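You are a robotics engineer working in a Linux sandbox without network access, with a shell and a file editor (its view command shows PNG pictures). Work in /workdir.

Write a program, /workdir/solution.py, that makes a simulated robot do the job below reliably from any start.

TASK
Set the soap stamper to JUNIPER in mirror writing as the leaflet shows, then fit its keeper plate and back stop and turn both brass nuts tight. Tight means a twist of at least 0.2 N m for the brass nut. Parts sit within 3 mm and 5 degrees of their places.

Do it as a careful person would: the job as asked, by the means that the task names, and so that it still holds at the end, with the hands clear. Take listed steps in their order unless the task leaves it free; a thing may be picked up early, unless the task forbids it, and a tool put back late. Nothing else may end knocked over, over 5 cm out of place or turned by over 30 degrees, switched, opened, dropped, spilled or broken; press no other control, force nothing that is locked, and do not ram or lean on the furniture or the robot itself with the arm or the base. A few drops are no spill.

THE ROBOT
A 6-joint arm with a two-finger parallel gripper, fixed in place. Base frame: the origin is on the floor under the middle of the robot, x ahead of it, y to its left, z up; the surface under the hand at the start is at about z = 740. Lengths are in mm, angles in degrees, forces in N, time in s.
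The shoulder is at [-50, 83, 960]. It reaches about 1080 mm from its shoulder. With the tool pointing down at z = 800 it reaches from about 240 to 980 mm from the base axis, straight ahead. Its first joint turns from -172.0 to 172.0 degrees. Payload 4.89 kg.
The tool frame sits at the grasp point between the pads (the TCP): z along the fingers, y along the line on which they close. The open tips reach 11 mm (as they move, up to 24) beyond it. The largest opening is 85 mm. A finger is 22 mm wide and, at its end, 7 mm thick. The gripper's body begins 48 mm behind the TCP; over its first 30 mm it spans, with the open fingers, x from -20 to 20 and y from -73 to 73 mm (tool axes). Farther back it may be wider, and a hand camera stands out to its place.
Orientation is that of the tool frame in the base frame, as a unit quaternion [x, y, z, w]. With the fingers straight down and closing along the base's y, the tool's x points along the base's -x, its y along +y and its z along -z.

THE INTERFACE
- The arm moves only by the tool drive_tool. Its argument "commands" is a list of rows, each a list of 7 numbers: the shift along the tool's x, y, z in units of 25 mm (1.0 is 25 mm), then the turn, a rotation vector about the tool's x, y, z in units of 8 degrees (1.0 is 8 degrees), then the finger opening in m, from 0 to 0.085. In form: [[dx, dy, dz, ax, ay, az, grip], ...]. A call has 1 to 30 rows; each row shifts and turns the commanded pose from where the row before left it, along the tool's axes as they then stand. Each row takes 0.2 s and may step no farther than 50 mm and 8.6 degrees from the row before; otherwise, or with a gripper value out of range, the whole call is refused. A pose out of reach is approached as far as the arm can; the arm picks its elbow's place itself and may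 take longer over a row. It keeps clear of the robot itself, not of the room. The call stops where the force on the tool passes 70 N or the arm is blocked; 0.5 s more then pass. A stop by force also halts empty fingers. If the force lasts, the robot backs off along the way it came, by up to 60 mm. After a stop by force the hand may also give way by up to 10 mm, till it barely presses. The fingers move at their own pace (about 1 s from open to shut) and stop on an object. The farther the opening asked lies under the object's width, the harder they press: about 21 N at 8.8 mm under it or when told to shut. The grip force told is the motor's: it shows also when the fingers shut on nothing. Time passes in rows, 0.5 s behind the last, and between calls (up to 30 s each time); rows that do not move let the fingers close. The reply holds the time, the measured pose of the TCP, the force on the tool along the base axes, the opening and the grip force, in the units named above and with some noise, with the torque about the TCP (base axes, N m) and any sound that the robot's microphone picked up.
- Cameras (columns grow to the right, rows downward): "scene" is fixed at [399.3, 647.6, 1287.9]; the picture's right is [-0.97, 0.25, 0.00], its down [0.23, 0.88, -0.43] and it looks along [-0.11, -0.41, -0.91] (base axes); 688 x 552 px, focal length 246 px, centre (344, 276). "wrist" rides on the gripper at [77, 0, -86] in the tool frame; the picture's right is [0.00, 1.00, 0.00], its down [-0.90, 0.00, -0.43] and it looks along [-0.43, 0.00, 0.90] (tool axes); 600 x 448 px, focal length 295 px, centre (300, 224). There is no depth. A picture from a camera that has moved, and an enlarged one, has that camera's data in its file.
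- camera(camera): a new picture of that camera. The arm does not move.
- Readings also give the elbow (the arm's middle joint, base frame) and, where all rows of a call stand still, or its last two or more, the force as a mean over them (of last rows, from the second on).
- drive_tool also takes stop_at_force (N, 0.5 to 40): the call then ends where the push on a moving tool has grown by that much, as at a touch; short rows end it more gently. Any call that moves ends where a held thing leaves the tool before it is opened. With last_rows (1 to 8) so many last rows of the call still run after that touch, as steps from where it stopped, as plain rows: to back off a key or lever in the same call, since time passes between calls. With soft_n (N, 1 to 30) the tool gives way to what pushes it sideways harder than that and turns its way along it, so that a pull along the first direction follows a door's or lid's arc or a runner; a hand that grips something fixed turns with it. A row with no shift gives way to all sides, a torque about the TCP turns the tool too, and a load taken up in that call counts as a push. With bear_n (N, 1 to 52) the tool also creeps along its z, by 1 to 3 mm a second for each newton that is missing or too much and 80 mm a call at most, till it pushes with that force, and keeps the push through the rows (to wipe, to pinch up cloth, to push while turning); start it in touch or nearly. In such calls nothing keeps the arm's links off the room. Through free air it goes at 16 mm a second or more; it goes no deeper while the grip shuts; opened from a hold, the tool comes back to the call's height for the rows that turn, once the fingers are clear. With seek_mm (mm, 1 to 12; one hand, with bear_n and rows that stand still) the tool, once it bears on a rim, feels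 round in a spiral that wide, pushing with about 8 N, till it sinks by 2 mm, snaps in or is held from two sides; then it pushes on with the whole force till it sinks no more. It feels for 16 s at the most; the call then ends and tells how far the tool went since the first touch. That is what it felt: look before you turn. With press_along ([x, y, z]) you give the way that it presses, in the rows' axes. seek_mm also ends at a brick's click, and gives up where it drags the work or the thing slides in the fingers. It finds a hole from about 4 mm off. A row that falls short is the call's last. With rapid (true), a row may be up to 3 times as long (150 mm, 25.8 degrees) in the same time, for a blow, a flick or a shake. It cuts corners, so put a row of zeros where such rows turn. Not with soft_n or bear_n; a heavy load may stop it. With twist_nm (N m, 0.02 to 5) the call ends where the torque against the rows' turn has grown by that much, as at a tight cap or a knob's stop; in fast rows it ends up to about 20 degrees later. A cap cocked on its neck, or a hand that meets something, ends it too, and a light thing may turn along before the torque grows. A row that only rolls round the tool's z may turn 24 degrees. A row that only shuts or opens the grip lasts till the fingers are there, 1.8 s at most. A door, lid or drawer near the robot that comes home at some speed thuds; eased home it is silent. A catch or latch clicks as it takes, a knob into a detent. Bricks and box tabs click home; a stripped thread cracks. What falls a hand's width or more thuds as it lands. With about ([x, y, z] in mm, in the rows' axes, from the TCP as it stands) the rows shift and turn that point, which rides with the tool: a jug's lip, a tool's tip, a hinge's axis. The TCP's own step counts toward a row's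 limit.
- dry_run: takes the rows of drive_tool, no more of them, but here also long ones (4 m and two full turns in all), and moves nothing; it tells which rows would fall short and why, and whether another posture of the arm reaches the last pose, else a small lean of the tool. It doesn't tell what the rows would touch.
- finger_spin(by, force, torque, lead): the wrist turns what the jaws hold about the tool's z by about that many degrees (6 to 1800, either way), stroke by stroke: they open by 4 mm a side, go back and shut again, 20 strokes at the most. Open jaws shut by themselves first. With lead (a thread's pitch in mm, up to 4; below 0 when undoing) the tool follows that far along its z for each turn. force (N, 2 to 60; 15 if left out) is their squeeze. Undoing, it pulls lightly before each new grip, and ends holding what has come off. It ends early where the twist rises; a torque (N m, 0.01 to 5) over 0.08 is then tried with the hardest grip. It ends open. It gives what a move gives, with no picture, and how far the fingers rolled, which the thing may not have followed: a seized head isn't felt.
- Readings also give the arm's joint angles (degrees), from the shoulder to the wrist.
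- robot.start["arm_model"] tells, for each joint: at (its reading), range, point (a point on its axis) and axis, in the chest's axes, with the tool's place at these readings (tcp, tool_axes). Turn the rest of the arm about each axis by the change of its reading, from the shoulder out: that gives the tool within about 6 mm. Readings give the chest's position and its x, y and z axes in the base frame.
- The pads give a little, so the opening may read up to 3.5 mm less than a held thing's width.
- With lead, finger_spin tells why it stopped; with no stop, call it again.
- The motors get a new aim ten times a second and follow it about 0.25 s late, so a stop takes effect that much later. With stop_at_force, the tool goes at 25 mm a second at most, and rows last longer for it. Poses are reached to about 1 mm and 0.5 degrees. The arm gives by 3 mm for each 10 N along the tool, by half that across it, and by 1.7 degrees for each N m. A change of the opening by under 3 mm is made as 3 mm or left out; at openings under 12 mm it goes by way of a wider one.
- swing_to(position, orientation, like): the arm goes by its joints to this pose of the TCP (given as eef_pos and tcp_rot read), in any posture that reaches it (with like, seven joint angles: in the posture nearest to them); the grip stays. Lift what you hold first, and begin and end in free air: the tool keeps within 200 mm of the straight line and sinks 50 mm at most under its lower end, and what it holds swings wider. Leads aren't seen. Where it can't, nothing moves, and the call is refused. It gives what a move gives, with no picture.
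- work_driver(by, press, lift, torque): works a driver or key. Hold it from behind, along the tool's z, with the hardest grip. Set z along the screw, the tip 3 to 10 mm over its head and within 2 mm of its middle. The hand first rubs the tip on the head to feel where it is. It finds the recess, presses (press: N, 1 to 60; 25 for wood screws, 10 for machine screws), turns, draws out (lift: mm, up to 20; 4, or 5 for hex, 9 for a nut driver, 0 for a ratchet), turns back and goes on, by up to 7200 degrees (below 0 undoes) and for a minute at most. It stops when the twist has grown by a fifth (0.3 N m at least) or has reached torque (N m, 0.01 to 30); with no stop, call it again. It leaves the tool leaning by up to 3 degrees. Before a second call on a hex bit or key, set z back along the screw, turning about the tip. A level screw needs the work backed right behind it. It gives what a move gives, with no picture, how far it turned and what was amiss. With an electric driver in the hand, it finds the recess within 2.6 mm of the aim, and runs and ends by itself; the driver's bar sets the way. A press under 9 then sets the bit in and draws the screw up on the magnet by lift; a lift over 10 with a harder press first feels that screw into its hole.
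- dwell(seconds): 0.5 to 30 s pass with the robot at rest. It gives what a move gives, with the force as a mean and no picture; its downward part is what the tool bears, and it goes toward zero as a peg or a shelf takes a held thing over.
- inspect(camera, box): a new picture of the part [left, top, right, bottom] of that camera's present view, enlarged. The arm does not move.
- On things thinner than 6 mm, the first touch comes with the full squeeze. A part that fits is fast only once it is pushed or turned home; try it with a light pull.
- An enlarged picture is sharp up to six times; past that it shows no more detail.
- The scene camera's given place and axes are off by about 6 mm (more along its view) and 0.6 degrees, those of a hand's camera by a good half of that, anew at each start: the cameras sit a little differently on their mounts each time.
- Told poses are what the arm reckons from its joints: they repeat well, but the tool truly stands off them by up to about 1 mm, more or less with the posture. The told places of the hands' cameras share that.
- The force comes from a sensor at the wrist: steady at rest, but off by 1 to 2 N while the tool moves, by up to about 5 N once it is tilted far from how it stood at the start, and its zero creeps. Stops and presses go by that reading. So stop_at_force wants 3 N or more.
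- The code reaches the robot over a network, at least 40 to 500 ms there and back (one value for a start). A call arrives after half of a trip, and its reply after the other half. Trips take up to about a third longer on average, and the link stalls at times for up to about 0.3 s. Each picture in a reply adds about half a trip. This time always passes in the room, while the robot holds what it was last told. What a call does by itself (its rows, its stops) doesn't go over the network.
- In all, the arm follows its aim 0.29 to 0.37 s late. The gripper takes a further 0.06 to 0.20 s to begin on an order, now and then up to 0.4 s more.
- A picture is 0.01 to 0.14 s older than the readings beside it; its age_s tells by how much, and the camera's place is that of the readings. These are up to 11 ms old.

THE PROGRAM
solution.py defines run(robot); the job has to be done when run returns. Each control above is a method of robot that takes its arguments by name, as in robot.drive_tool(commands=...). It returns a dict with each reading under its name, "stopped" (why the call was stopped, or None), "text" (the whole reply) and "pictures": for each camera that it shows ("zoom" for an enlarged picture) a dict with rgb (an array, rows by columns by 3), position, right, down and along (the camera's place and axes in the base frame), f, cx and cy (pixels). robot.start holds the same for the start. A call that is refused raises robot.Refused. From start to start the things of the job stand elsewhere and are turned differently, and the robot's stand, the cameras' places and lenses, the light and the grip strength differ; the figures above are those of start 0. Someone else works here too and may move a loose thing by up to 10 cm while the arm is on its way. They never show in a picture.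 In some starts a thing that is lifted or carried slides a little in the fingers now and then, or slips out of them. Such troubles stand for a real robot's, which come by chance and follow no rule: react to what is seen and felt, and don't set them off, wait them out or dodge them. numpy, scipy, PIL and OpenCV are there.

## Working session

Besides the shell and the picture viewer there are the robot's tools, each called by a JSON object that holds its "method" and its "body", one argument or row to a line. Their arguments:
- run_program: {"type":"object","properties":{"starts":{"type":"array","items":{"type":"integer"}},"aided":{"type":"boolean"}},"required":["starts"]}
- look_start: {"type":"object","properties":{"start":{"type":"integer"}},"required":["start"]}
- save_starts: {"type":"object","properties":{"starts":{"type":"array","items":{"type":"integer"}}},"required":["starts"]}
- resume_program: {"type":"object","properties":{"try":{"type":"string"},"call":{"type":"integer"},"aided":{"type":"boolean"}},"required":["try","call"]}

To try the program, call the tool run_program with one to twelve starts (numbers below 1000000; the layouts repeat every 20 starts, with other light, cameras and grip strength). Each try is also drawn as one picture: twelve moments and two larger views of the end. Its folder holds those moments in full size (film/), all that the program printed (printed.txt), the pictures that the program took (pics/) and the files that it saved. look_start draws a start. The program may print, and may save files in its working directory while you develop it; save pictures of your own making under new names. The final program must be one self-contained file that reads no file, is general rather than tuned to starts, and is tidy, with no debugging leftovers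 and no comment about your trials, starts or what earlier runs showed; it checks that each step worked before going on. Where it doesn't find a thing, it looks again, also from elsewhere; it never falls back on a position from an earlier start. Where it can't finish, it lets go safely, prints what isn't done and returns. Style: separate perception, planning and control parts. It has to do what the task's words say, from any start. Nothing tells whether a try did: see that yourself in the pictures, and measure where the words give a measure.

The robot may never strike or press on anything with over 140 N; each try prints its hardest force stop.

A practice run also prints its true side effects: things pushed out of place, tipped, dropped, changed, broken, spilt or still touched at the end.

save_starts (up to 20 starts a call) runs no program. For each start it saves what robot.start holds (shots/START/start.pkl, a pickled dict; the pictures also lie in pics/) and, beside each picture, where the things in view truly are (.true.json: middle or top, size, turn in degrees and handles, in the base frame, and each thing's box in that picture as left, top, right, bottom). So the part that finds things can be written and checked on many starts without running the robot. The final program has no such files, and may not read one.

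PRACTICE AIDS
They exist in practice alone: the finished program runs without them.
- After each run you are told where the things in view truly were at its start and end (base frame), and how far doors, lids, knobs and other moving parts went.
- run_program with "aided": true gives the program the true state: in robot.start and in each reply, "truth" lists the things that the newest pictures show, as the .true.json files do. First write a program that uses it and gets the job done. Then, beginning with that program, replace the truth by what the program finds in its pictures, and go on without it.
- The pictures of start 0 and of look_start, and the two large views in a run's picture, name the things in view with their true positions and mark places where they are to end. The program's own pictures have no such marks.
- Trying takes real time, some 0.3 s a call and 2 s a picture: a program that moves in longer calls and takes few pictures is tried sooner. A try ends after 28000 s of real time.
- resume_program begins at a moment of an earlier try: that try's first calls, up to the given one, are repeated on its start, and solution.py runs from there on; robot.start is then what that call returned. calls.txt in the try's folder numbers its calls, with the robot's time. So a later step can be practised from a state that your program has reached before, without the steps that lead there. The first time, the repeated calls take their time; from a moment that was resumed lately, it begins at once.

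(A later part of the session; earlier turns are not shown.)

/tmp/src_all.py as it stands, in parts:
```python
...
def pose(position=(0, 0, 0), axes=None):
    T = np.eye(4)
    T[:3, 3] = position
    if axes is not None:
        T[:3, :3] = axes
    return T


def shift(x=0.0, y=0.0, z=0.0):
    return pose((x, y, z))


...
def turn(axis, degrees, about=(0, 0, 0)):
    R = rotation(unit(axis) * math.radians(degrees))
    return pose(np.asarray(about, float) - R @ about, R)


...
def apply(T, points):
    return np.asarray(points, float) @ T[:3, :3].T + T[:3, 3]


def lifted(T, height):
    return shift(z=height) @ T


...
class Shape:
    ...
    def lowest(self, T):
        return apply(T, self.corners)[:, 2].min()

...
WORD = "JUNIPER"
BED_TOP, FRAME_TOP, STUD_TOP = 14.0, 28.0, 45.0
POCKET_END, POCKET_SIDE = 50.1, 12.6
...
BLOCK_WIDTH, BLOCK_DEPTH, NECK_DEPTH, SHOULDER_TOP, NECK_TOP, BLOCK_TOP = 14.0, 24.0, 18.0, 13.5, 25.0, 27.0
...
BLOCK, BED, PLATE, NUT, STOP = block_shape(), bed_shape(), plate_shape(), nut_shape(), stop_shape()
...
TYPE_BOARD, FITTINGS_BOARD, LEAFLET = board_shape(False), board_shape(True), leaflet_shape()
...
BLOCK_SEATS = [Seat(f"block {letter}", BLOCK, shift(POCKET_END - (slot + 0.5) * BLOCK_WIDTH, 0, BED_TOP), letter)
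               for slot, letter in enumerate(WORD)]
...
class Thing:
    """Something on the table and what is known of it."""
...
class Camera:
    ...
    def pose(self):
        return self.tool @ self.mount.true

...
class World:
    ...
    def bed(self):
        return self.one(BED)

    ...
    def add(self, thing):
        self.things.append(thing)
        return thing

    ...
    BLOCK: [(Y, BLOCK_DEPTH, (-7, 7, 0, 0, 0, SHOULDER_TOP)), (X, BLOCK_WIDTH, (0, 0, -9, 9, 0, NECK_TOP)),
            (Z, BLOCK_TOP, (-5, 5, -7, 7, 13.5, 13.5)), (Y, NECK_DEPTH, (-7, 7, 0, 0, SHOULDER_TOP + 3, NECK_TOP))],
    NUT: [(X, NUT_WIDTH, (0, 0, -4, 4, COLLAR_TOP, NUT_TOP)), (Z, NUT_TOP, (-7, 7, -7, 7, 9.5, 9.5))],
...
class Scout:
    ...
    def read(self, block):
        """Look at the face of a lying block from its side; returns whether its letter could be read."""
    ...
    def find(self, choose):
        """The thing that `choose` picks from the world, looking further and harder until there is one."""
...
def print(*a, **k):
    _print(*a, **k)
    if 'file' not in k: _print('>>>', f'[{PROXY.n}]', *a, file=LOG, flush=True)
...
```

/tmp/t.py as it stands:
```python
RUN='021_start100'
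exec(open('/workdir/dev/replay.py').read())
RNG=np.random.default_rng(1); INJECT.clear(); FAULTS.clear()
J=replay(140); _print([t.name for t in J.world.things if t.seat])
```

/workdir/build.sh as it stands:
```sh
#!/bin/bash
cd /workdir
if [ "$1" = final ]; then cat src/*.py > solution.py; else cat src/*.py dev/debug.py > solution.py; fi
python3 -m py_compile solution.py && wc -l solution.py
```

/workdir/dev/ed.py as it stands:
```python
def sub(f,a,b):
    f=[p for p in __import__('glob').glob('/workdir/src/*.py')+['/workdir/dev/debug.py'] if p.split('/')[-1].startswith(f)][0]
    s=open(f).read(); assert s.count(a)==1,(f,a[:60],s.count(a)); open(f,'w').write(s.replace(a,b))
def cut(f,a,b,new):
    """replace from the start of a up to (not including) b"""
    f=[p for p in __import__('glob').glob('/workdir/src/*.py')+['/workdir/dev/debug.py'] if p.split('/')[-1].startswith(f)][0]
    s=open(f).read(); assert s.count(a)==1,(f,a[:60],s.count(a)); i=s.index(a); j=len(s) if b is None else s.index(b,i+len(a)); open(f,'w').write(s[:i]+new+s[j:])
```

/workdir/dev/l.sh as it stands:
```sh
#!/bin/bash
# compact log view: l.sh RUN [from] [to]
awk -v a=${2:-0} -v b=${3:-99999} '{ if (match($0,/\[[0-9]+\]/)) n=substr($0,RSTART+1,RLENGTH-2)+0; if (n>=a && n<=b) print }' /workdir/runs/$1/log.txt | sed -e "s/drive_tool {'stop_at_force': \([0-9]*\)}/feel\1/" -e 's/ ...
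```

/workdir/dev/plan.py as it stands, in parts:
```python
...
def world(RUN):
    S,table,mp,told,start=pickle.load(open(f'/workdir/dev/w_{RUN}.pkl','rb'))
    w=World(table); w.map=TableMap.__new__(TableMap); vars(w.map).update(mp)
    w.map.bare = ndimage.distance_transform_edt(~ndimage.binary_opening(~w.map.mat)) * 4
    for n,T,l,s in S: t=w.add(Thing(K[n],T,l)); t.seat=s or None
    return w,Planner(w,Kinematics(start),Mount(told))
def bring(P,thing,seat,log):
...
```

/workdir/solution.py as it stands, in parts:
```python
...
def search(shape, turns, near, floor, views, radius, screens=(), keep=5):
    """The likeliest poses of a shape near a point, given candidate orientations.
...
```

```bash
cd /workdir && kill -- -$(cat /tmp/bash_jobs.1000/1f2315f7bf04/pid); dev/l.sh 025_start157 225 275 | head -40; cat dev/bedcases.py | head -60; cat src/10_shapes.py | sed -n 95,294p
```

```text
[225] at [ 1.21 0.72 14.83] r[ 0. 0.2 -0.1]
[228] bed True [671.45 176.99 739.72] 71.41 s0.89
[229] track block I [671.2 177.7 767.3] tilt 0 s0.88 ~letter i d=[ 0.18 -0.35 -0.73] tilt 0 dyaw -0.3 [ 0.55 0.48 14.05] r[0. 0. 0.3]
[229] TAKE block P [619.7 378.9 753.3] tilt 0 s0.82 ~letter p d=[-0.3 -0.08 -0.74] tilt 0 dyaw -0.4 lean 0 w18.0 o34.0 cpu 49
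[231] track block P [619.8 379. 753.3] tilt 0 s0.89 ~letter p d=[-0.23 -0.05 -0.66] tilt 0 dyaw -0.7 
[236] load [-0.63 -0.3 -0.01] [ 0.1 0.2 -0.1] s0.86 d=[ 0.13 -0.1 -0.54] tilt 0 dyaw 0.1
[236] loadleast block 0.86 0.80
[241] DROPPED block P [667.6 162.8 810.8] tilt 0 s0.86 ~letter p d=[ 5.64 6.84 42.82] tilt 0 dyaw -104.3
>>> [241] Mishap: the block P slipped from the fingers
[241] lose block P [667.6 162.8 810.8] tilt 0 s0.86 ~letter p d=[ 5.64 6.84 42.82] tilt 0 dyaw -104.3
[242] look_over [668. 163. 740.] (180, 1)
[246] glance block P [664.5 156.2 767.2] tilt 0 s0.66 ~letter p d=[ 2.55 0.17 -0.77] tilt 0 dyaw 0.4 
[254] examine [461. 503. 747.] -> block [461.3 503. 746.7] tilt 90 s0.75 ~letter r d=[-0.71 -0.01 -0.31] tilt 90 dyaw -88.0
[258] examine [665. 156. 767.] -> block P [661.9 156.5 767.3] tilt 0 s0.83 ~letter p d=[-0.12 0.55 -0.68] tilt 0 dyaw -0.2
>>> [258] Mishap: the block P cannot be reached
[262] examine [662. 157. 767.] -> block P [661.9 156.5 767.3] tilt 0 s0.84 ~letter p d=[-0.07 0.5 -0.72] tilt 0 dyaw 0.3
>>> [262] Mishap: the block P cannot be reached
[266] examine [662. 157. 767.] -> None
[268] read block [461.3 503. 746.7] tilt 90 s0.75 ~letter r d=[-0.71 -0.01 -0.31] tilt 90 dyaw -88.0
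[268] TAKE block [461.3 503. 746.7] tilt 90 s0.75 ~letter r d=[-0.71 -0.01 -0.31] tilt 90 dyaw -88.0 lean 24 w24.0 o40.0 cpu 83
[270] track block [461.5 503.5 746.9] tilt 90 s0.83 ~letter r d=[-0.48 0.52 -0.09] tilt 90 dyaw -77.4 
[275] SET [462. 504. 740.] lean 66
import sys
RUN=sys.argv[1]; OLD=True; UP=int(sys.argv[2])
exec(open('/workdir/dev/replay.py').read())
RNG = np.random.default_rng(int(np.sum(load(0)['pictures']['wrist']['rgb'], dtype=np.int64)))
OUT=[]
def rec(s,views):
    OUT.append(dict(things=[(x.kind.name,x.pose.copy(),x.letter,bool(x.seat),x is s.arm.load) for x in s.world.things],table=s.world.table,calls=[v.call for v in views],gaps=[v.gap for v in views],told=views[0].mount.told,error=views[0].mount.error.copy(),truth=TRUTH.get('stamp bed')))
wrap(Scout,'track_bed',before=rec)
print=lambda *a,**k:None
J=replay(UP)
R=J.world.bed.pose[:3,:3]; _print(RUN,len(OUT),'orthonormality error',np.abs(R.T@R-np.eye(3)).max())
pickle.dump(OUT,open(f'/workdir/runs/{RUN}/bed.pkl','wb'))
        """A lower bound of each point's distance from the shape; below zero inside it."""
        return np.min([(points @ normals.T - offsets).max(-1) for normals, offsets, _ in self.solids], axis=0)


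# The bed's frame has x along the row of letters, y towards the back stop and z
# up from the table. Each part's frame has the same axes when the part is in
# place, and its origin in the middle of its underside.
WORD = "JUNIPER"
BED_TOP, FRAME_TOP, STUD_TOP = 14.0, 28.0, 45.0
POCKET_END, POCKET_SIDE = 50.1, 12.6
STUD_X = 80.0
PEG_X, PEG_LENGTH, STOP_Y = 32.0, 10.0, 37.0
BLOCK_WIDTH, BLOCK_DEPTH, NECK_DEPTH, SHOULDER_TOP, NECK_TOP, BLOCK_TOP = 14.0, 24.0, 18.0, 13.5, 25.0, 27.0
PLATE_WIDTH, PLATE_THICKNESS = 44.0, 6.0
NUT_WIDTH, COLLAR_TOP, NUT_TOP, THREAD_PITCH = 25.4, 8.0, 19.0, 1.0
STOP_LENGTH, STOP_THICKNESS, STOP_TOP = 90.0, 14.0, 50.0
BOARD_TOP, RACK_TOP = 9.0, 21.0
LEAFLET_WIDTH, LEAFLET_LENGTH, LEAFLET_SLOPE = 420.0, 297.0, 63.0
BEVEL = 0.2     # rounded edges show this much inside the true ones

# The type face as strokes on a 4 x 6 grid, in ordinary writing.
BOWL = [(0, 0), (0, 6), (2.9, 6), (4, 5.2), (4, 3.4), (2.9, 2.6), (0, 2.6)]
STROKES = {
    "J": [[(3.6, 6), (3.6, 1.15), (2.6, 0), (1.1, 0), (0.15, 1.15), (0.15, 1.8)]],
    "U": [[(0, 6), (0, 1.1), (1.1, 0), (2.9, 0), (4, 1.1), (4, 6)]],
    "N": [[(0, 0), (0, 6), (4, 0), (4, 6)]],
    "I": [[(2, 0), (2, 6)], [(0.8, 0), (3.2, 0)], [(0.8, 6), (3.2, 6)]],
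    "P": [BOWL],
    "E": [[(4, 6), (0, 6), (0, 0), (4, 0)], [(0, 3), (3, 3)]],
    "R": [BOWL, [(2, 2.6), (4, 0)]],
    "A": [[(0, 0), (2, 6), (4, 0)], [(0.7, 1.9), (3.3, 1.9)]],
    "L": [[(0, 6), (0, 0), (4, 0)]],
    "T": [[(0, 6), (4, 6)], [(2, 0), (2, 6)]],
}
SAME_UPSIDE_DOWN = "NI"


def glyph(letter, per_mm):
    """The mirrored letter as it shows on a block's 14 x 18 mm face; rows run along the block's y."""
    fine = 20
    canvas = np.zeros((18 * fine, 14 * fine), np.uint8)
    for stroke in STROKES[letter]:
        places = (np.array(stroke) - (2, 3)) * (-2.125, 2.083) + (7, 9)
        cv2.polylines(canvas, [np.round(places * fine - 0.5).astype(np.int32)], False, 255, int(2.55 * fine))
    return cv2.resize(canvas, (14 * per_mm, 18 * per_mm), interpolation=cv2.INTER_AREA)


def block_shape(letter=None):
    shape = Shape("block", 1.3)
    w, b, n = BLOCK_WIDTH / 2, BLOCK_DEPTH / 2, NECK_DEPTH / 2
    half = np.array([(b, 2 * BEVEL), (b, SHOULDER_TOP), (n, SHOULDER_TOP), (n, NECK_TOP)]) - BEVEL
    shape.extrusion(np.vstack([half, half[::-1] * (-1, 1)]), BEVEL - w, w - BEVEL, frame=np.column_stack([Y, Z, X]))
    shape.solid(rectangle(BEVEL - w, w - BEVEL, BEVEL - b, b - BEVEL), 0, SHOULDER_TOP - BEVEL)
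    shape.solid(rectangle(BEVEL - w, w - BEVEL, BEVEL - n, n - BEVEL), SHOULDER_TOP - 1, NECK_TOP - BEVEL)
    shape.solid(rectangle(-5.5, 5.5, -7.5, 7.5), NECK_TOP, BLOCK_TOP, opaque=False)
    if letter:
        for contour in cv2.findContours(glyph(letter, 20), cv2.RETR_LIST, cv2.CHAIN_APPROX_NONE)[0]:
            shape.marking((cv2.approxPolyDP(contour, 2.5, True)[:, 0] + 0.5) / 20 - (7, 9), BLOCK_TOP)
    return shape


def bed_shape():
    shape = Shape("bed", 3.0)
    shape.extrusion(rectangle(-110, 110, -50, 50), 2, BED_TOP)      # it stands on rubber feet
    shape.solid(rectangle(-110, 110, -50, 50), 0, BED_TOP)
    shape.window((95 - BEVEL, 22 - BEVEL), (POCKET_END, POCKET_SIDE), BED_TOP, FRAME_TOP - BEVEL)
    shape.marking(rectangle(-60, 60, -43, -31), BED_TOP + 0.2)
    for side in (-1, 1):
        shape.prism(circle(side * STUD_X, 0, 3, 12), FRAME_TOP, STUD_TOP - 1, round_side=True, ends=(True, False))
        shape.marking(circle(side * PEG_X, STOP_Y, 3.55), BED_TOP)
    return shape


def plate_shape():
    shape = Shape("keeper plate", 2.5)
    shape.window((95 - BEVEL, PLATE_WIDTH / 2 - BEVEL), (50, 10), BEVEL, PLATE_THICKNESS - BEVEL)
    shape.extrusion(rectangle(-50, 50, -10, 10)[::-1], BEVEL, PLATE_THICKNESS - BEVEL, ends=(True, False))
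    for side in (-1, 1):
        shape.marking(circle(side * STUD_X, 0, 3.85), PLATE_THICKNESS - BEVEL)
    return shape


def nut_shape():
    shape = Shape("nut", 2.0)
    shape.prism(circle(0, 0, NUT_WIDTH / 2, 32), COLLAR_TOP, NUT_TOP, round_side=True)
    shape.prism(circle(0, 0, 9.5, 24), 0, COLLAR_TOP, round_side=True, ends=(True, False))
    shape.marking(circle(0, 0, 3.1, 12), NUT_TOP)
    shape.marking(circle(0, 0, 3.1, 12), 0, up=-Z)
    return shape


def stop_shape():
    shape = Shape("back stop", 2.5)
    a, b = STOP_LENGTH / 2 - BEVEL, STOP_THICKNESS / 2 - BEVEL
    shape.prism(rectangle(-a, a, -b, b), PEG_LENGTH + BEVEL, STOP_TOP - BEVEL)
    shape.spacing = 1.5
    for side in (-1, 1):
        shape.prism(circle(side * PEG_X, 0, 2.9, 12), 0, PEG_LENGTH, round_side=True, ends=(False, False))
    return shape


def board_shape(racks):
    shape = Shape("fittings board" if racks else "type board", 4.0)
    shape.prism(rectangle(-119.6, 119.6, -69.6, 69.6), 0, BOARD_TOP - BEVEL)
    if racks:
        for outline in ((-67, -57, -68, -12), (57, 67, -68, -12), (-50, 50, 30, 50)):
            shape.prism(rectangle(*outline), BOARD_TOP, RACK_TOP - BEVEL)
    return shape


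def leaflet_shape():
    """In the frame of the sheet itself: y up its slope, z out of its face, with the stand behind."""
    shape = Shape("leaflet", 8.0)
    outline = rectangle(-LEAFLET_WIDTH / 2, LEAFLET_WIDTH / 2, 0, LEAFLET_LENGTH)
    shape.marking(outline, 0)
    shape.solid(outline, -12, 0)
    shape.solid(rectangle(-LEAFLET_WIDTH / 2, LEAFLET_WIDTH / 2, 0, 0.7 * LEAFLET_LENGTH), -150, 0, opaque=False)
    return shape


BLOCK, BED, PLATE, NUT, STOP = block_shape(), bed_shape(), plate_shape(), nut_shape(), stop_shape()
LETTERED = {letter: block_shape(letter) for letter in STROKES}
TYPE_BOARD, FITTINGS_BOARD, LEAFLET = board_shape(False), board_shape(True), leaflet_shape()


def fingertip(opening):
    """How far the tips reach beyond the TCP; the fingers swing forward as they shut."""
    return math.sqrt(57.5 ** 2 - (opening / 2 - 5.6) ** 2) - 33.0


def hand_boxes(opening):
    """The gripper as boxes (x0, x1, y0, y1, z0, z1) in the tool frame: fingers first, then the rest."""
    g, tip = opening / 2, fingertip(opening)
    finger = [(-11, 11, g, g + 7.5, tip - 38, tip),
              (-7.5, 7.5, g + 7.5, g + 14, tip - 38, tip - 4),
              (-18, 18, g - 1, g + 22, tip - 43, tip - 38),
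              (-20, 20, g - 1, g + 33, tip - 56, tip - 43),
              (-20, 20, g - 6, max(70, g + 33), -100, tip - 56)]
    fingers = [(x0, x1, *sorted((side * y0, side * y1)), z0, z1) for x0, x1, y0, y1, z0, z1 in finger for side in (-1, 1)]
    return fingers + [(-20, 20, -42, 42, -100, -48), (-55, -28, -15, 15, -125, -83),
                      (38, 70, -6, 6, -128, -102), (64, 101, -16, 16, -118, -82)]


def hand_shape(opening):
    """The parts of the gripper that the wrist camera sees."""
    shape = Shape("hand", 0)
    for x0, x1, y0, y1, z0, z1 in hand_boxes(opening)[:11]:
        shape.solid(rectangle(x0, x1, y0, y1), z0, z1)
    return shape


class Seat:
    """A part's place: its pose in the bed's frame."""

    def __init__(self, name, kind, T, letter=None):
        self.name, self.kind, self.pose, self.letter = name, kind, T, letter

    def holds(self, T, letter):
        """Whether a part at a pose in the bed's frame is in this place; a nut may be anywhere up its stud."""
        if self.kind is NUT:
            return np.linalg.norm((T - self.pose)[:2, 3]) < 2.8 and T[2, 3] < STUD_TOP + 1.5 and angle_between(T[:3, 2], Z) < 8
        gaps = [gap_between(T @ turn(Z, a), self.pose) for a in ((0, 180) if letter in (None, *SAME_UPSIDE_DOWN) else (0,))]
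        return letter == self.letter and any(distance < 2.8 and angle < 4.5 for distance, angle in gaps)


# Seen from the front of the bed, the word runs from the right.
BLOCK_SEATS = [Seat(f"block {letter}", BLOCK, shift(POCKET_END - (slot + 0.5) * BLOCK_WIDTH, 0, BED_TOP), letter)
               for slot, letter in enumerate(WORD)]
PLATE_SEAT = Seat("keeper plate", PLATE, shift(z=FRAME_TOP))
NUT_SEATS = [Seat(f"{name} nut", NUT, shift(side * STUD_X, 0, FRAME_TOP + PLATE_THICKNESS))
             for name, side in (("right", 1), ("left", -1))]
STOP_SEAT = Seat("back stop", STOP, shift(0, STOP_Y, BED_TOP - PEG_LENGTH))


class Thing:
    """Something on the table and what is known of it."""

    def __init__(self, shape, T, letter=None):
        self.kind, self.pose, self.letter = shape, T, letter
        self.seat = None            # its place on the bed, once it is there
        self.sure = False           # whether its pose is known well enough to grasp it
        self.score = 0.0            # of the fit that gave its pose

    @property
    def shape(self):
        return LETTERED.get(self.letter, self.kind)

    @property
    def name(self):
        return f"block {self.letter}" if self.letter else self.kind.name

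    @property
    def middle(self):
        return apply(self.pose, self.kind.middle)

    @property
    def tilt(self):
        return angle_between(self.pose[:3, 2], Z)
```

```bash
cd /workdir && cat dev/rand.py; cat dev/plan.py | head -40
```

```text
"""rand.py first count: random scenes at planner level"""
exec(open('/workdir/dev/plan.py').read())
def touching(w,t,gap):
    for o in w.things:
        if o is t or np.linalg.norm(o.middle-t.middle)>o.kind.radius+t.kind.radius+2: continue
        pts=apply(lifted(t.pose,0.6+gap),t.kind.points)
        if o.kind.distance(apply(inverse(o.pose),pts)).min()<gap: return True
        if o.kind in SMALL and t.kind.distance(apply(inverse(t.pose),apply(o.pose,o.kind.points))).min()<gap: return True
    return False
def toss(w,rng,kind,letter,board,xr,yr,rests,p):
    while True:
        R=turn(Z,rng.uniform(0,360))@rests[rng.choice(len(rests),p=p)]@turn(Z,180*rng.integers(2))
        m=apply(board.pose,(rng.uniform(*xr),rng.uniform(*yr),0))
        T=shift(*(m-apply(R,kind.middle))[:2])@R; f=w.floor(apply(T,kind.middle))
        T=lifted(T,f-kind.lowest(T)); t=Thing(kind,T,letter)
        if abs(w.floor(t.middle+(3,3,0))-f)+abs(w.floor(t.middle-(3,3,0))-f)<1 and not touching(w,t,0.3): return w.add(t)
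def scene(seed):
    rng=np.random.default_rng(seed)
    w,P=world(['016_start44','016_start52','016_start49','016_start41'][seed%4])
    w.things=[t for t in w.things if t.kind in (BED,LEAFLET,TYPE_BOARD,FITTINGS_BOARD) or t.letter in ('A','L','T')]
    tb,fb=w.one(TYPE_BOARD),w.one(FITTINGS_BOARD)
    if tb.pose[0,1]<0: tb.pose=tb.pose@turn(Z,180)
    w.add(Thing(PLATE,fb.pose@shift(0,-40,RACK_TOP)))
    if rng.random()<.4: w.add(Thing(STOP,fb.pose@shift(0,40,RACK_TOP-PEG_LENGTH)))
    else: toss(w,rng,STOP,None,fb,(-90,170),(-110,70),RESTS[STOP][:3],(.55,.35,.1))
    for k in range(2): toss(w,rng,NUT,None,fb,(-150,170),(-110,80),RESTS[NUT],(.6,.3,.1))
    for l in WORD: toss(w,rng,BLOCK,l,tb,(-150,130),(-110,50),RESTS[BLOCK],(.55,.25,.1,.1))
    for t in w.things: t.seat=None
    return w,P
if __name__=='__main__':
  a,n=map(int,sys.argv[1:3]); turns=0
  for seed in range(a,a+n):
    w,P=scene(seed); t0=time.time()
    for seat in (*BLOCK_SEATS,PLATE_SEAT,*NUT_SEATS,STOP_SEAT):
        t=next(t for t in w.all(seat.kind) if not t.seat and t.letter==seat.letter); log=[]; start=t.pose
        ok=bring(P,t,seat,log); turns+=len(log)
        if not ok:
            print(seed,seat.name,t.middle,f'tilt {t.tilt:.0f}',log[:3],'near',[(o.name,round(float(o.kind.distance(apply(inverse(o.pose),apply(t.pose,t.kind.points))).min()))) for o in w.things if o is not t and o.kind.distance(apply(inverse(o.pose),apply(t.pose,t.kind.points))).min()<25],f'{time.time()-t0:.0f}s',flush=True)
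            t.pose=w.bed.pose@seat.pose; t.seat=seat
  print('turns per scene',turns/n)
"""exec: source + world(RUN) from /tmp/w_RUN.pkl + solve(): the job at planner level"""
import sys,os,glob,pickle,time
_src=''.join(open(f).read() for f in sorted(glob.glob('/workdir/src/*.py'))); open('/tmp/src_all.py','w').write(_src); exec(compile(_src,'/tmp/src_all.py','exec'))
np.set_printoptions(precision=1,suppress=True,linewidth=200)
K={k.name:k for k in (BLOCK,NUT,STOP,PLATE,BED,TYPE_BOARD,FITTINGS_BOARD,LEAFLET)}
def world(RUN):
    S,table,mp,told,start=pickle.load(open(f'/workdir/dev/w_{RUN}.pkl','rb'))
    w=World(table); w.map=TableMap.__new__(TableMap); vars(w.map).update(mp)
    w.map.bare = ndimage.distance_transform_edt(~ndimage.binary_opening(~w.map.mat)) * 4
    for n,T,l,s in S: t=w.add(Thing(K[n],T,l)); t.seat=s or None
    return w,Planner(w,Kinematics(start),Mount(told))
def bring(P,thing,seat,log):
    w=P.world
    def turn_up(t):
        plan=P.turning(t,t.pose)
        if plan is None:
            o=P.obstacle(t)
            if o: log.append('obst'); return turn_up(o)
            p=P.push(t)
            if not p: log.append('STUCK'); return False
            d=(p[1]-p[0])[:3,3]; d=d-4*unit(d); log.append(f'push{d} z{p[0][2,3]-24.2-w.table:.0f}'); t.pose=shift(*d)@t.pose
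            pts=apply(lifted(t.pose,1.5),t.kind.points); t.pose=lifted(t.pose,-next((k for k in range(40) if P.room(pts-k*Z,0,[t])<1.6),0))
            return True
        T,g,goal=plan; log.append(f"{t.name}->{goal[:2,3].round()} turn(l{angle_between((T@g.tool)[:3,2],-Z):.0f},w{g.width:.0f},o{g.opening-g.width:.0f})"); t.pose=goal; return True
    for _ in range(7):
        if any(turn_up(o) for o in P.burdens(thing)): continue
        if P.fitting(thing,thing.pose,seat): thing.pose=w.bed.pose@seat.pose; thing.seat=seat; return True
        if not turn_up(thing): return False
    return False
```

```bash
cd /workdir && cat > dev/pocket.py <<'E'
"""pocket.py: a block dropped into the pocket, at planner level"""
exec(open('/workdir/dev/plan.py').read())
rng=np.random.default_rng(int(sys.argv[1]))
stuck=0
for case in range(int(sys.argv[2])):
    w,P=world(['016_start44','016_start52','016_start49','016_start41'][case%4])
    w.things=[t for t in w.things if t.kind in (BED,LEAFLET,TYPE_BOARD,FITTINGS_BOARD) or t.letter in ('A','L','T')]
    n=rng.integers(0,6)
    for s in BLOCK_SEATS[:n]:
        t=w.add(Thing(BLOCK,w.bed.pose@s.pose,s.letter)); t.seat=s
    end=POCKET_END-n*14.1
    while True:
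        name,R=[('cross',turn(Z,90+rng.uniform(-15,15))),('flip',turn(Z,180)),('side',turn(Z,180*rng.integers(2))@turn(Y,90)),('back',turn(Z,90+180*rng.integers(2))@turn(X,90)),('down',turn(Z,90*rng.integers(4))@turn(X,180))][rng.integers(5)]
        T=lifted(R,BED_TOP-BLOCK.lowest(R)); T=shift(0,-apply(T,BLOCK.middle)[1])@T
        c=apply(T,BLOCK.corners); T=shift(end-c[:,0].max()-rng.choice([0.3,2,5,10]))@T
        if apply(T,BLOCK.corners)[:,0].min()>-POCKET_END: break
    t=w.add(Thing(BLOCK,w.bed.pose@T,WORD[n])); log=[]; t0=time.time()
    gap=end-apply(T,BLOCK.corners)[:,0].max()
    ok=bring(P,t,BLOCK_SEATS[n],log); stuck+=not ok
    print(case,name,'row',n,f'gap {gap:.1f}',ok,[l[l.find('turn'):] if 'turn' in l else l for l in log][:4],f'{time.time()-t0:.0f}s',flush=True)
print('stuck',stuck)
E
python3 dev/pocket.py 1 24 > /tmp/o1 & 
cp -r src /tmp/src_old; sleep 3
python3 - <<'E'
exec(open('dev/ed.py').read())
sub('40',"""            (Z, BLOCK_TOP, (-5, 5, -7, 7, 13.5, 13.5)), (Y, NECK_DEPTH, (-7, 7, 0, 0, SHOULDER_TOP + 3, NECK_TOP))],""",
"""            (Z, BLOCK_TOP, (-5, 5, -7, 7, 13.5, 13.5)), (Y, NECK_DEPTH, (-7, 7, 0, 0, SHOULDER_TOP + 3, NECK_TOP)),
            (X, BLOCK_WIDTH, (0, 0, -9, 9, SHOULDER_TOP + 3, NECK_TOP))],""")
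E
python3 dev/pocket.py 1 24 > /tmp/o2; wait; paste -d'\n' /tmp/o1 /tmp/o2 | cut -c1-150 | uniq -w 40
```

```text
0 down row 2 gap 10.0 True ['turn(l0,w24,o16)', 'turn(l24,w24,o16)', 'turn(l24,w24,o16)'] 1s
1 flip row 1 gap 2.0 True ['turn(l0,w18,o16)'] 1s
2 down row 3 gap 5.0 True ['turn(l24,w14,o16)', 'turn(l24,w14,o16)'] 3s
3 cross row 4 gap 2.0 False ['STUCK'] 12s
3 cross row 4 gap 2.0 True ['turn(l0,w14,o16)'] 1s
4 side row 5 gap 2.0 False ['STUCK'] 5s
5 cross row 0 gap 10.0 True [] 0s
6 down row 4 gap 2.0 True ['turn(l0,w24,o16)', 'turn(l24,w24,o16)', 'turn(l24,w24,o16)'] 1s
7 flip row 4 gap 0.3 True ['turn(l0,w18,o16)'] 6s
8 back row 2 gap 10.0 False ['STUCK'] 8s
8 back row 2 gap 10.0 True ['turn(l24,w14,o16)'] 3s
9 flip row 2 gap 0.3 True ['turn(l0,w18,o16)'] 5s
10 down row 2 gap 2.0 True ['turn(l0,w24,o16)', 'turn(l24,w24,o16)', 'turn(l24,w24,o16)'] 1s
11 down row 2 gap 10.0 True ['turn(l0,w24,o16)', 'turn(l24,w24,o16)', 'turn(l24,w24,o16)'] 1s
12 back row 0 gap 10.0 True ['push[20.  -0.2  0. ] z29', 'turn(l0,w27,o16)', 'turn(l24,w14,o16)'] 9s
12 back row 0 gap 10.0 True ['turn(l24,w14,o16)'] 3s
13 side row 5 gap 0.3 False ['STUCK'] 7s
14 flip row 1 gap 2.0 True ['turn(l0,w18,o16)'] 1s
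15 flip row 3 gap 5.0 True [] 0s
16 back row 2 gap 5.0 False ['STUCK'] 8s
16 back row 2 gap 5.0 True ['turn(l24,w14,o16)'] 3s
17 cross row 5 gap 2.0 False ['STUCK'] 12s
17 cross row 5 gap 2.0 True ['turn(l0,w14,o16)'] 1s
18 down row 2 gap 0.3 True ['turn(l0,w24,o16)', 'turn(l24,w24,o16)', 'turn(l24,w24,o16)'] 1s
19 side row 2 gap 10.0 False ['STUCK'] 7s
20 down row 0 gap 0.3 True ['turn(l0,w24,o16)', 'turn(l24,w24,o16)', 'turn(l24,w24,o16)'] 1s
21 side row 5 gap 0.3 False ['STUCK'] 7s
22 back row 0 gap 0.3 False ['STUCK'] 7s
22 back row 0 gap 0.3 False ['STUCK'] 9s
23 side row 3 gap 2.0 False ['STUCK'] 7s
stuck 10
stuck 6
```

```bash
cd /workdir; cat src/00_head.py; sed -n 1,95p src/10_shapes.py; cat src/50_control.py
```

```text
"""Set the soap stamper to JUNIPER, then fit its keeper plate, nuts and back stop.

The program has five parts: geometry, part models, perception, planning and
control, followed by the job itself. Lengths are in mm and angles in degrees;
a pose is a 4 x 4 matrix in the robot's base frame unless its name says otherwise.
"""
import collections
import functools
import itertools
import math

import cv2
import numpy as np
from scipy import ndimage
from scipy.spatial.transform import Rotation


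# =============================================================================
# Geometry
# =============================================================================

X, Y, Z = np.eye(3)


def unit(v):
    v = np.asarray(v, float)
    return v / (np.linalg.norm(v, axis=-1, keepdims=True) + 1e-12)


def pose(position=(0, 0, 0), axes=None):
    T = np.eye(4)
    T[:3, 3] = position
    if axes is not None:
        T[:3, :3] = axes
    return T


def shift(x=0.0, y=0.0, z=0.0):
    return pose((x, y, z))


def rotation(rotvec):
    """Rotation matrix of a rotation vector given in radians."""
    return cv2.Rodrigues(np.asarray(rotvec, float))[0]


def rotvec_of(R):
    return Rotation.from_matrix(R[:3, :3]).as_rotvec()


def turn(axis, degrees, about=(0, 0, 0)):
    R = rotation(unit(axis) * math.radians(degrees))
    return pose(np.asarray(about, float) - R @ about, R)


def inverse(T):
    return pose(-T[:3, :3].T @ T[:3, 3], T[:3, :3].T)


def apply(T, points):
    return np.asarray(points, float) @ T[:3, :3].T + T[:3, 3]


def lifted(T, height):
    return shift(z=height) @ T


def angle_between(a, b):
    return math.degrees(math.acos(np.clip(unit(a) @ unit(b), -1, 1)))


def gap_between(A, B):
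    """Distance and angle between two poses."""
    cos = (np.trace(A[:3, :3].T @ B[:3, :3]) - 1) / 2
    return np.linalg.norm(A[:3, 3] - B[:3, 3]), math.degrees(math.acos(np.clip(cos, -1, 1)))


def heading(v):
    return math.degrees(math.atan2(v[1], v[0]))


def swing(a, b, about=(0, 0, 0)):
    """The smallest turn that takes direction a to direction b."""
    axis = np.cross(a, b)
    return turn(axis if np.linalg.norm(axis) > 1e-9 else X, angle_between(a, b), about)


# =============================================================================
# Part models
# =============================================================================

def rectangle(x0, x1, y0, y1):
    return np.array([(x0, y0), (x1, y0), (x1, y1), (x0, y1)], float)


def circle(x, y, radius, sides=16):
    a = np.arange(sides) * 2 * math.pi / sides
    return np.c_[x + radius * np.cos(a), y + radius * np.sin(a)]


class Shape:
    """A rigid thing: the edges that show in pictures and the convex solids that it fills."""

    def __init__(self, name, spacing):
        self.name, self.spacing = name, spacing
        self.points, self.tangents, self.normal_a, self.normal_b = (np.zeros((0, 3)) for _ in range(4))
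        self.outline_only = np.zeros(0, bool)
        self.solids = []        # (plane normals, plane offsets, corners)
        self.opaque = []        # those of the solids that hide what is behind them
        self.corners = np.zeros((0, 3))

    def edge(self, p, q, normal_a, normal_b, outline_only=False):
        p, q = np.asarray(p, float), np.asarray(q, float)
        count = max(1, int(np.linalg.norm(q - p) / self.spacing + 0.37))
        along = (np.arange(count)[:, None] + 0.75) / (count + 0.5)
        self.points = np.vstack([self.points, p + along * (q - p)])
        self.tangents = np.vstack([self.tangents, np.tile(unit(q - p), (count, 1))])
        self.normal_a = np.vstack([self.normal_a, np.tile(normal_a, (count, 1))])
        self.normal_b = np.vstack([self.normal_b, np.tile(normal_b, (count, 1))])
        self.outline_only = np.r_[self.outline_only, np.full(count, outline_only)]

    def marking(self, outline, z, up=Z):
        """A flat outline, such as a label or the rim of a hole."""
        for p, q in zip(outline, np.roll(outline, -1, 0)):
            self.edge((*p, z), (*q, z), up, up)

    def extrusion(self, outline, z0, z1, frame=np.eye(3), round_side=False, ends=(True, True)):
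        """The edges of a counter-clockwise outline (clockwise for an opening) drawn out along the frame's z."""
        following = np.roll(outline, -1, 0)
        sides = unit(np.c_[(following - outline)[:, ::-1] * (1, -1), np.zeros(len(outline))]) @ frame.T
        for i, (p, q) in enumerate(zip(outline, following)):
            for z, way, wanted in zip((z0, z1), (-1, 1), ends):
                if wanted:
                    self.edge(frame @ (*p, z), frame @ (*q, z), sides[i], way * frame[:, 2])
            self.edge(frame @ (*p, z0), frame @ (*p, z1), sides[i - 1], sides[i], round_side)

    def solid(self, outline, z0, z1, opaque=True):
        sides = unit((np.roll(outline, -1, 0) - outline)[:, ::-1] * (1, -1))
        normals = np.vstack([np.c_[sides, np.zeros(len(sides))], -Z, Z])
        offsets = np.r_[(sides * outline).sum(1), -z0, z1]
        corners = np.array([(*p, z) for z in (z0, z1) for p in outline])
        self.solids.append((normals, offsets, corners))
        self.opaque += self.solids[-1:] if opaque else []
        self.corners = np.vstack([self.corners, corners])

    def prism(self, outline, z0, z1, **options):
        self.extrusion(outline, z0, z1, **options)
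        self.solid(outline, z0, z1)

    def window(self, outer, inner, z0, z1):
        """A rectangular slab of half sizes `outer` with an opening of half sizes `inner`."""
        (a, b), (c, d) = outer, inner
        self.extrusion(rectangle(-a, a, -b, b), z0, z1)
        self.marking(rectangle(-c, c, -d, d), z1)
        for part in ((-a, -c, -b, b), (c, a, -b, b), (-c, c, d, b), (-c, c, -b, -d)):
            self.solid(rectangle(*part), z0, z1)

    @property
    def middle(self):
        return (self.corners.max(0) + self.corners.min(0)) / 2

    @property
    def radius(self):
        return np.linalg.norm(self.corners - self.middle, axis=1).max()

    def lowest(self, T):
        return apply(T, self.corners)[:, 2].min()

    def hides(self, eye, points, skin=0.15):
        """Which points lie behind or inside this shape, seen from `eye` (all in the shape's frame)."""
        rays = points - eye
        hidden = np.zeros(rays.shape[:-1], bool)
        for normals, offsets, _ in self.opaque:
            rate = rays @ normals.T
            crossing = (offsets - skin - eye @ normals.T) / np.where(np.abs(rate) < 1e-9, 1e-9, rate)
            enter = np.where(rate < -1e-9, crossing, 0).max(-1)
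            leave = np.where(rate >= -1e-9, crossing, 1).min(-1)
            hidden |= enter < np.minimum(leave, 1)
        return hidden

    def distance(self, points):
        """A lower bound of each point's distance from the shape; below zero inside it."""
# =============================================================================
# Control
# =============================================================================

class Mishap(Exception):
    """A step went wrong, in a way that another try may put right."""


class Slipped(Mishap):
    """The thing in the hand has fallen out of it."""

    def __init__(self, thing):
        super().__init__(f"the {thing.name} slipped from the fingers")
        self.thing = thing


class Jammed(Mishap):
    """A part does not go into its seat."""


class Arm:
    """Moves the tool and the fingers, and keeps the latest readings."""

    def __init__(self, robot):
        self.robot = robot
        self.opening = 85.0         # as last ordered
        self.load = None            # the thing in the hand
        self.hold = None            # its pose in the tool frame
        self.width = 0.0            # the opening with which it is held
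        self.note(robot.start)

    def note(self, reply):
        self.stands_at(pose(reply["eef_pos"], Rotation.from_quat(reply["tcp_rot"]).as_matrix()))
        self.joints, self.gap = reply["joint angles"], reply["finger_gap"]
        self.force, self.torque = np.array(reply["force"]), np.array(reply["wrist_torque"])
        self.stopped, self.text = reply["stopped"], reply["text"]
        if self.load and ("left the tool" in (self.stopped or "") or self.gap < self.width - 6):
            thing, self.load = self.load, None
            raise Slipped(thing)

    def stands_at(self, T):
        self.pose = T
        if self.load:
            self.load.pose = T @ self.hold

    def rows(self, path, step, turn_step=8.0):
        rows, here = [], self.pose
        for goal in path:
            distance, angle = gap_between(here, goal)
            count = max(1, math.ceil(max(distance / step, angle / turn_step)))
            R, spin = here[:3, :3], rotvec_of(here[:3, :3].T @ goal[:3, :3]) / count
            for _ in range(count):
                rows.append([*(R.T @ (goal[:3, 3] - here[:3, 3]) / count / 25), *(np.degrees(spin) / 8), self.opening / 1000])
                R = R @ rotation(spin)
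            here = goal
        return np.array(rows).tolist()

    def drive(self, rows, **options):
        """Run rows in as many calls as they take; returns why the arm stopped early, if it did."""
        for first in range(0, len(rows), 30):
            self.note(self.robot.drive_tool(commands=rows[first:first + 30], **options))
            if self.stopped:
                break
        return self.stopped

    def still(self, count):
        return [[0.0] * 6 + [self.opening / 1000]] * count

    def move(self, path, step=35.0):
        """Follow poses through free air."""
        if self.drive(self.rows(path, step)):
            raise Mishap(f"a move was stopped: {self.stopped}")
        if gap_between(self.pose, path[-1])[0] > 15:
            raise Mishap("a move fell short")

    def feel(self, goal, force, step=2.0):
        """Go slowly towards a pose until something pushes back; returns the distance that is left."""
        self.drive(self.rows([goal], step), stop_at_force=force)
        return gap_between(self.pose, goal)[0]

    def seek(self, force, radius):
        """Press down and feel round until what the hand holds sinks in."""
        down = (-Z @ self.pose[:3, :3]).tolist()
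        self.drive(self.still(10), bear_n=force, seek_mm=radius, press_along=down)

    def spin(self, degrees, **options):
        """Turn a nut between the fingers, which end open; returns how far they rolled."""
        reply = self.robot.finger_spin(by=degrees, lead=math.copysign(THREAD_PITCH, degrees), **options)
        self.note(reply)
        self.opening = self.gap
        return reply["fingers rolled"]

    def twist_to(self, torque):
        """Turn a nut on by a quarter turn at most, with the hardest grip; returns whether it then holds a torque."""
        self.spin(90, torque=torque, force=45)
        return "torque asked" in (self.stopped or "")

    def fingers(self, opening):
        self.opening = float(np.clip(opening, 0, 85))
        self.drive(self.still(1))


class Eyes:
    """Takes the wrist camera's pictures."""

    def __init__(self, robot, arm):
        self.robot, self.arm = robot, arm
        self.first = robot.start["pictures"]["wrist"]
        self.mount = Mount(inverse(arm.pose) @ camera_pose(self.first))

    def view(self, reply, name):
        view = View(reply["pictures"][name], self.mount, [(hand_shape(self.arm.gap), np.eye(4))])
        self.arm.stands_at(view.tool)
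        return view

    def wide(self):
        return self.view(self.robot.camera(camera="wrist"), "wrist")

    def close(self, point, radius):
        """An enlarged picture of what lies within `radius` of a point."""
        size = np.array(np.shape(self.first["rgb"])[1::-1])
        camera = Camera(self.arm.pose, self.mount, self.first["f"], (self.first["cx"], self.first["cy"]), size)
        half = size / 2 * np.clip(2 * radius * camera.scale_at(point) / size[1], 1 / 6, 1)
        centre = np.clip(camera.project(point), half, size - half)
        box = np.round(np.r_[centre - half, centre + half]).astype(int).tolist()
        return self.view(self.robot.inspect(camera="wrist", box=box), "zoom")
```

```bash
cd /workdir && ./build.sh final && python3 - <<'E'
import ast,re,collections
s=open('solution.py').read(); t=ast.parse(s)
names=collections.Counter(re.findall(r'[A-Za-z_][A-Za-z_0-9]*',s))
defs=[]
for n in ast.walk(t):
    if isinstance(n,(ast.FunctionDef,ast.ClassDef)): defs.append(n.name)
    if isinstance(n,ast.Name) and isinstance(n.ctx,ast.Store): defs.append(n.id)
    if isinstance(n,ast.Attribute) and isinstance(n.ctx,ast.Store): defs.append(n.attr)
    if isinstance(n,ast.arg): defs.append(n.arg)
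    if isinstance(n,ast.alias): defs.append(n.asname or n.name)
print('once:',sorted({d for d in defs if names[d]<2}))
# unused locals/args per function
for f in ast.walk(t):
    if isinstance(f,ast.FunctionDef):
        st={n.id for n in ast.walk(f) if isinstance(n,ast.Name) and isinstance(n.ctx,ast.Store)}|{a.arg for a in f.args.args}
        ld={n.id for n in ast.walk(f) if isinstance(n,ast.Name) and isinstance(n.ctx,ast.Load)}
        u=st-ld-{'_','self'}
        if u: print(f.name,u)
L=s.split('\n'); print(len(L),'lines; >130:',sum(len(l)>130 for l in L),'>120:',sum(len(l)>120 for l in L), max(map(len,L)))
print([l for l in L if re.search(r'open\(|pickle|truth|start \d|debug|trial|run \d',l)])
E
```

```text
2338 solution.py
once: []
2339 lines; >130: 7 >120: 52 139
[]
```

```bash
cd /workdir; python3 /tmp/t.py 2>&1 | tail -2; ./build.sh final; python3 -c "import solution; print('ok')"; tail -3 solution.py
```

```text
['block J']
2338 solution.py
ok

def run(robot):
    Job(robot).run()
```

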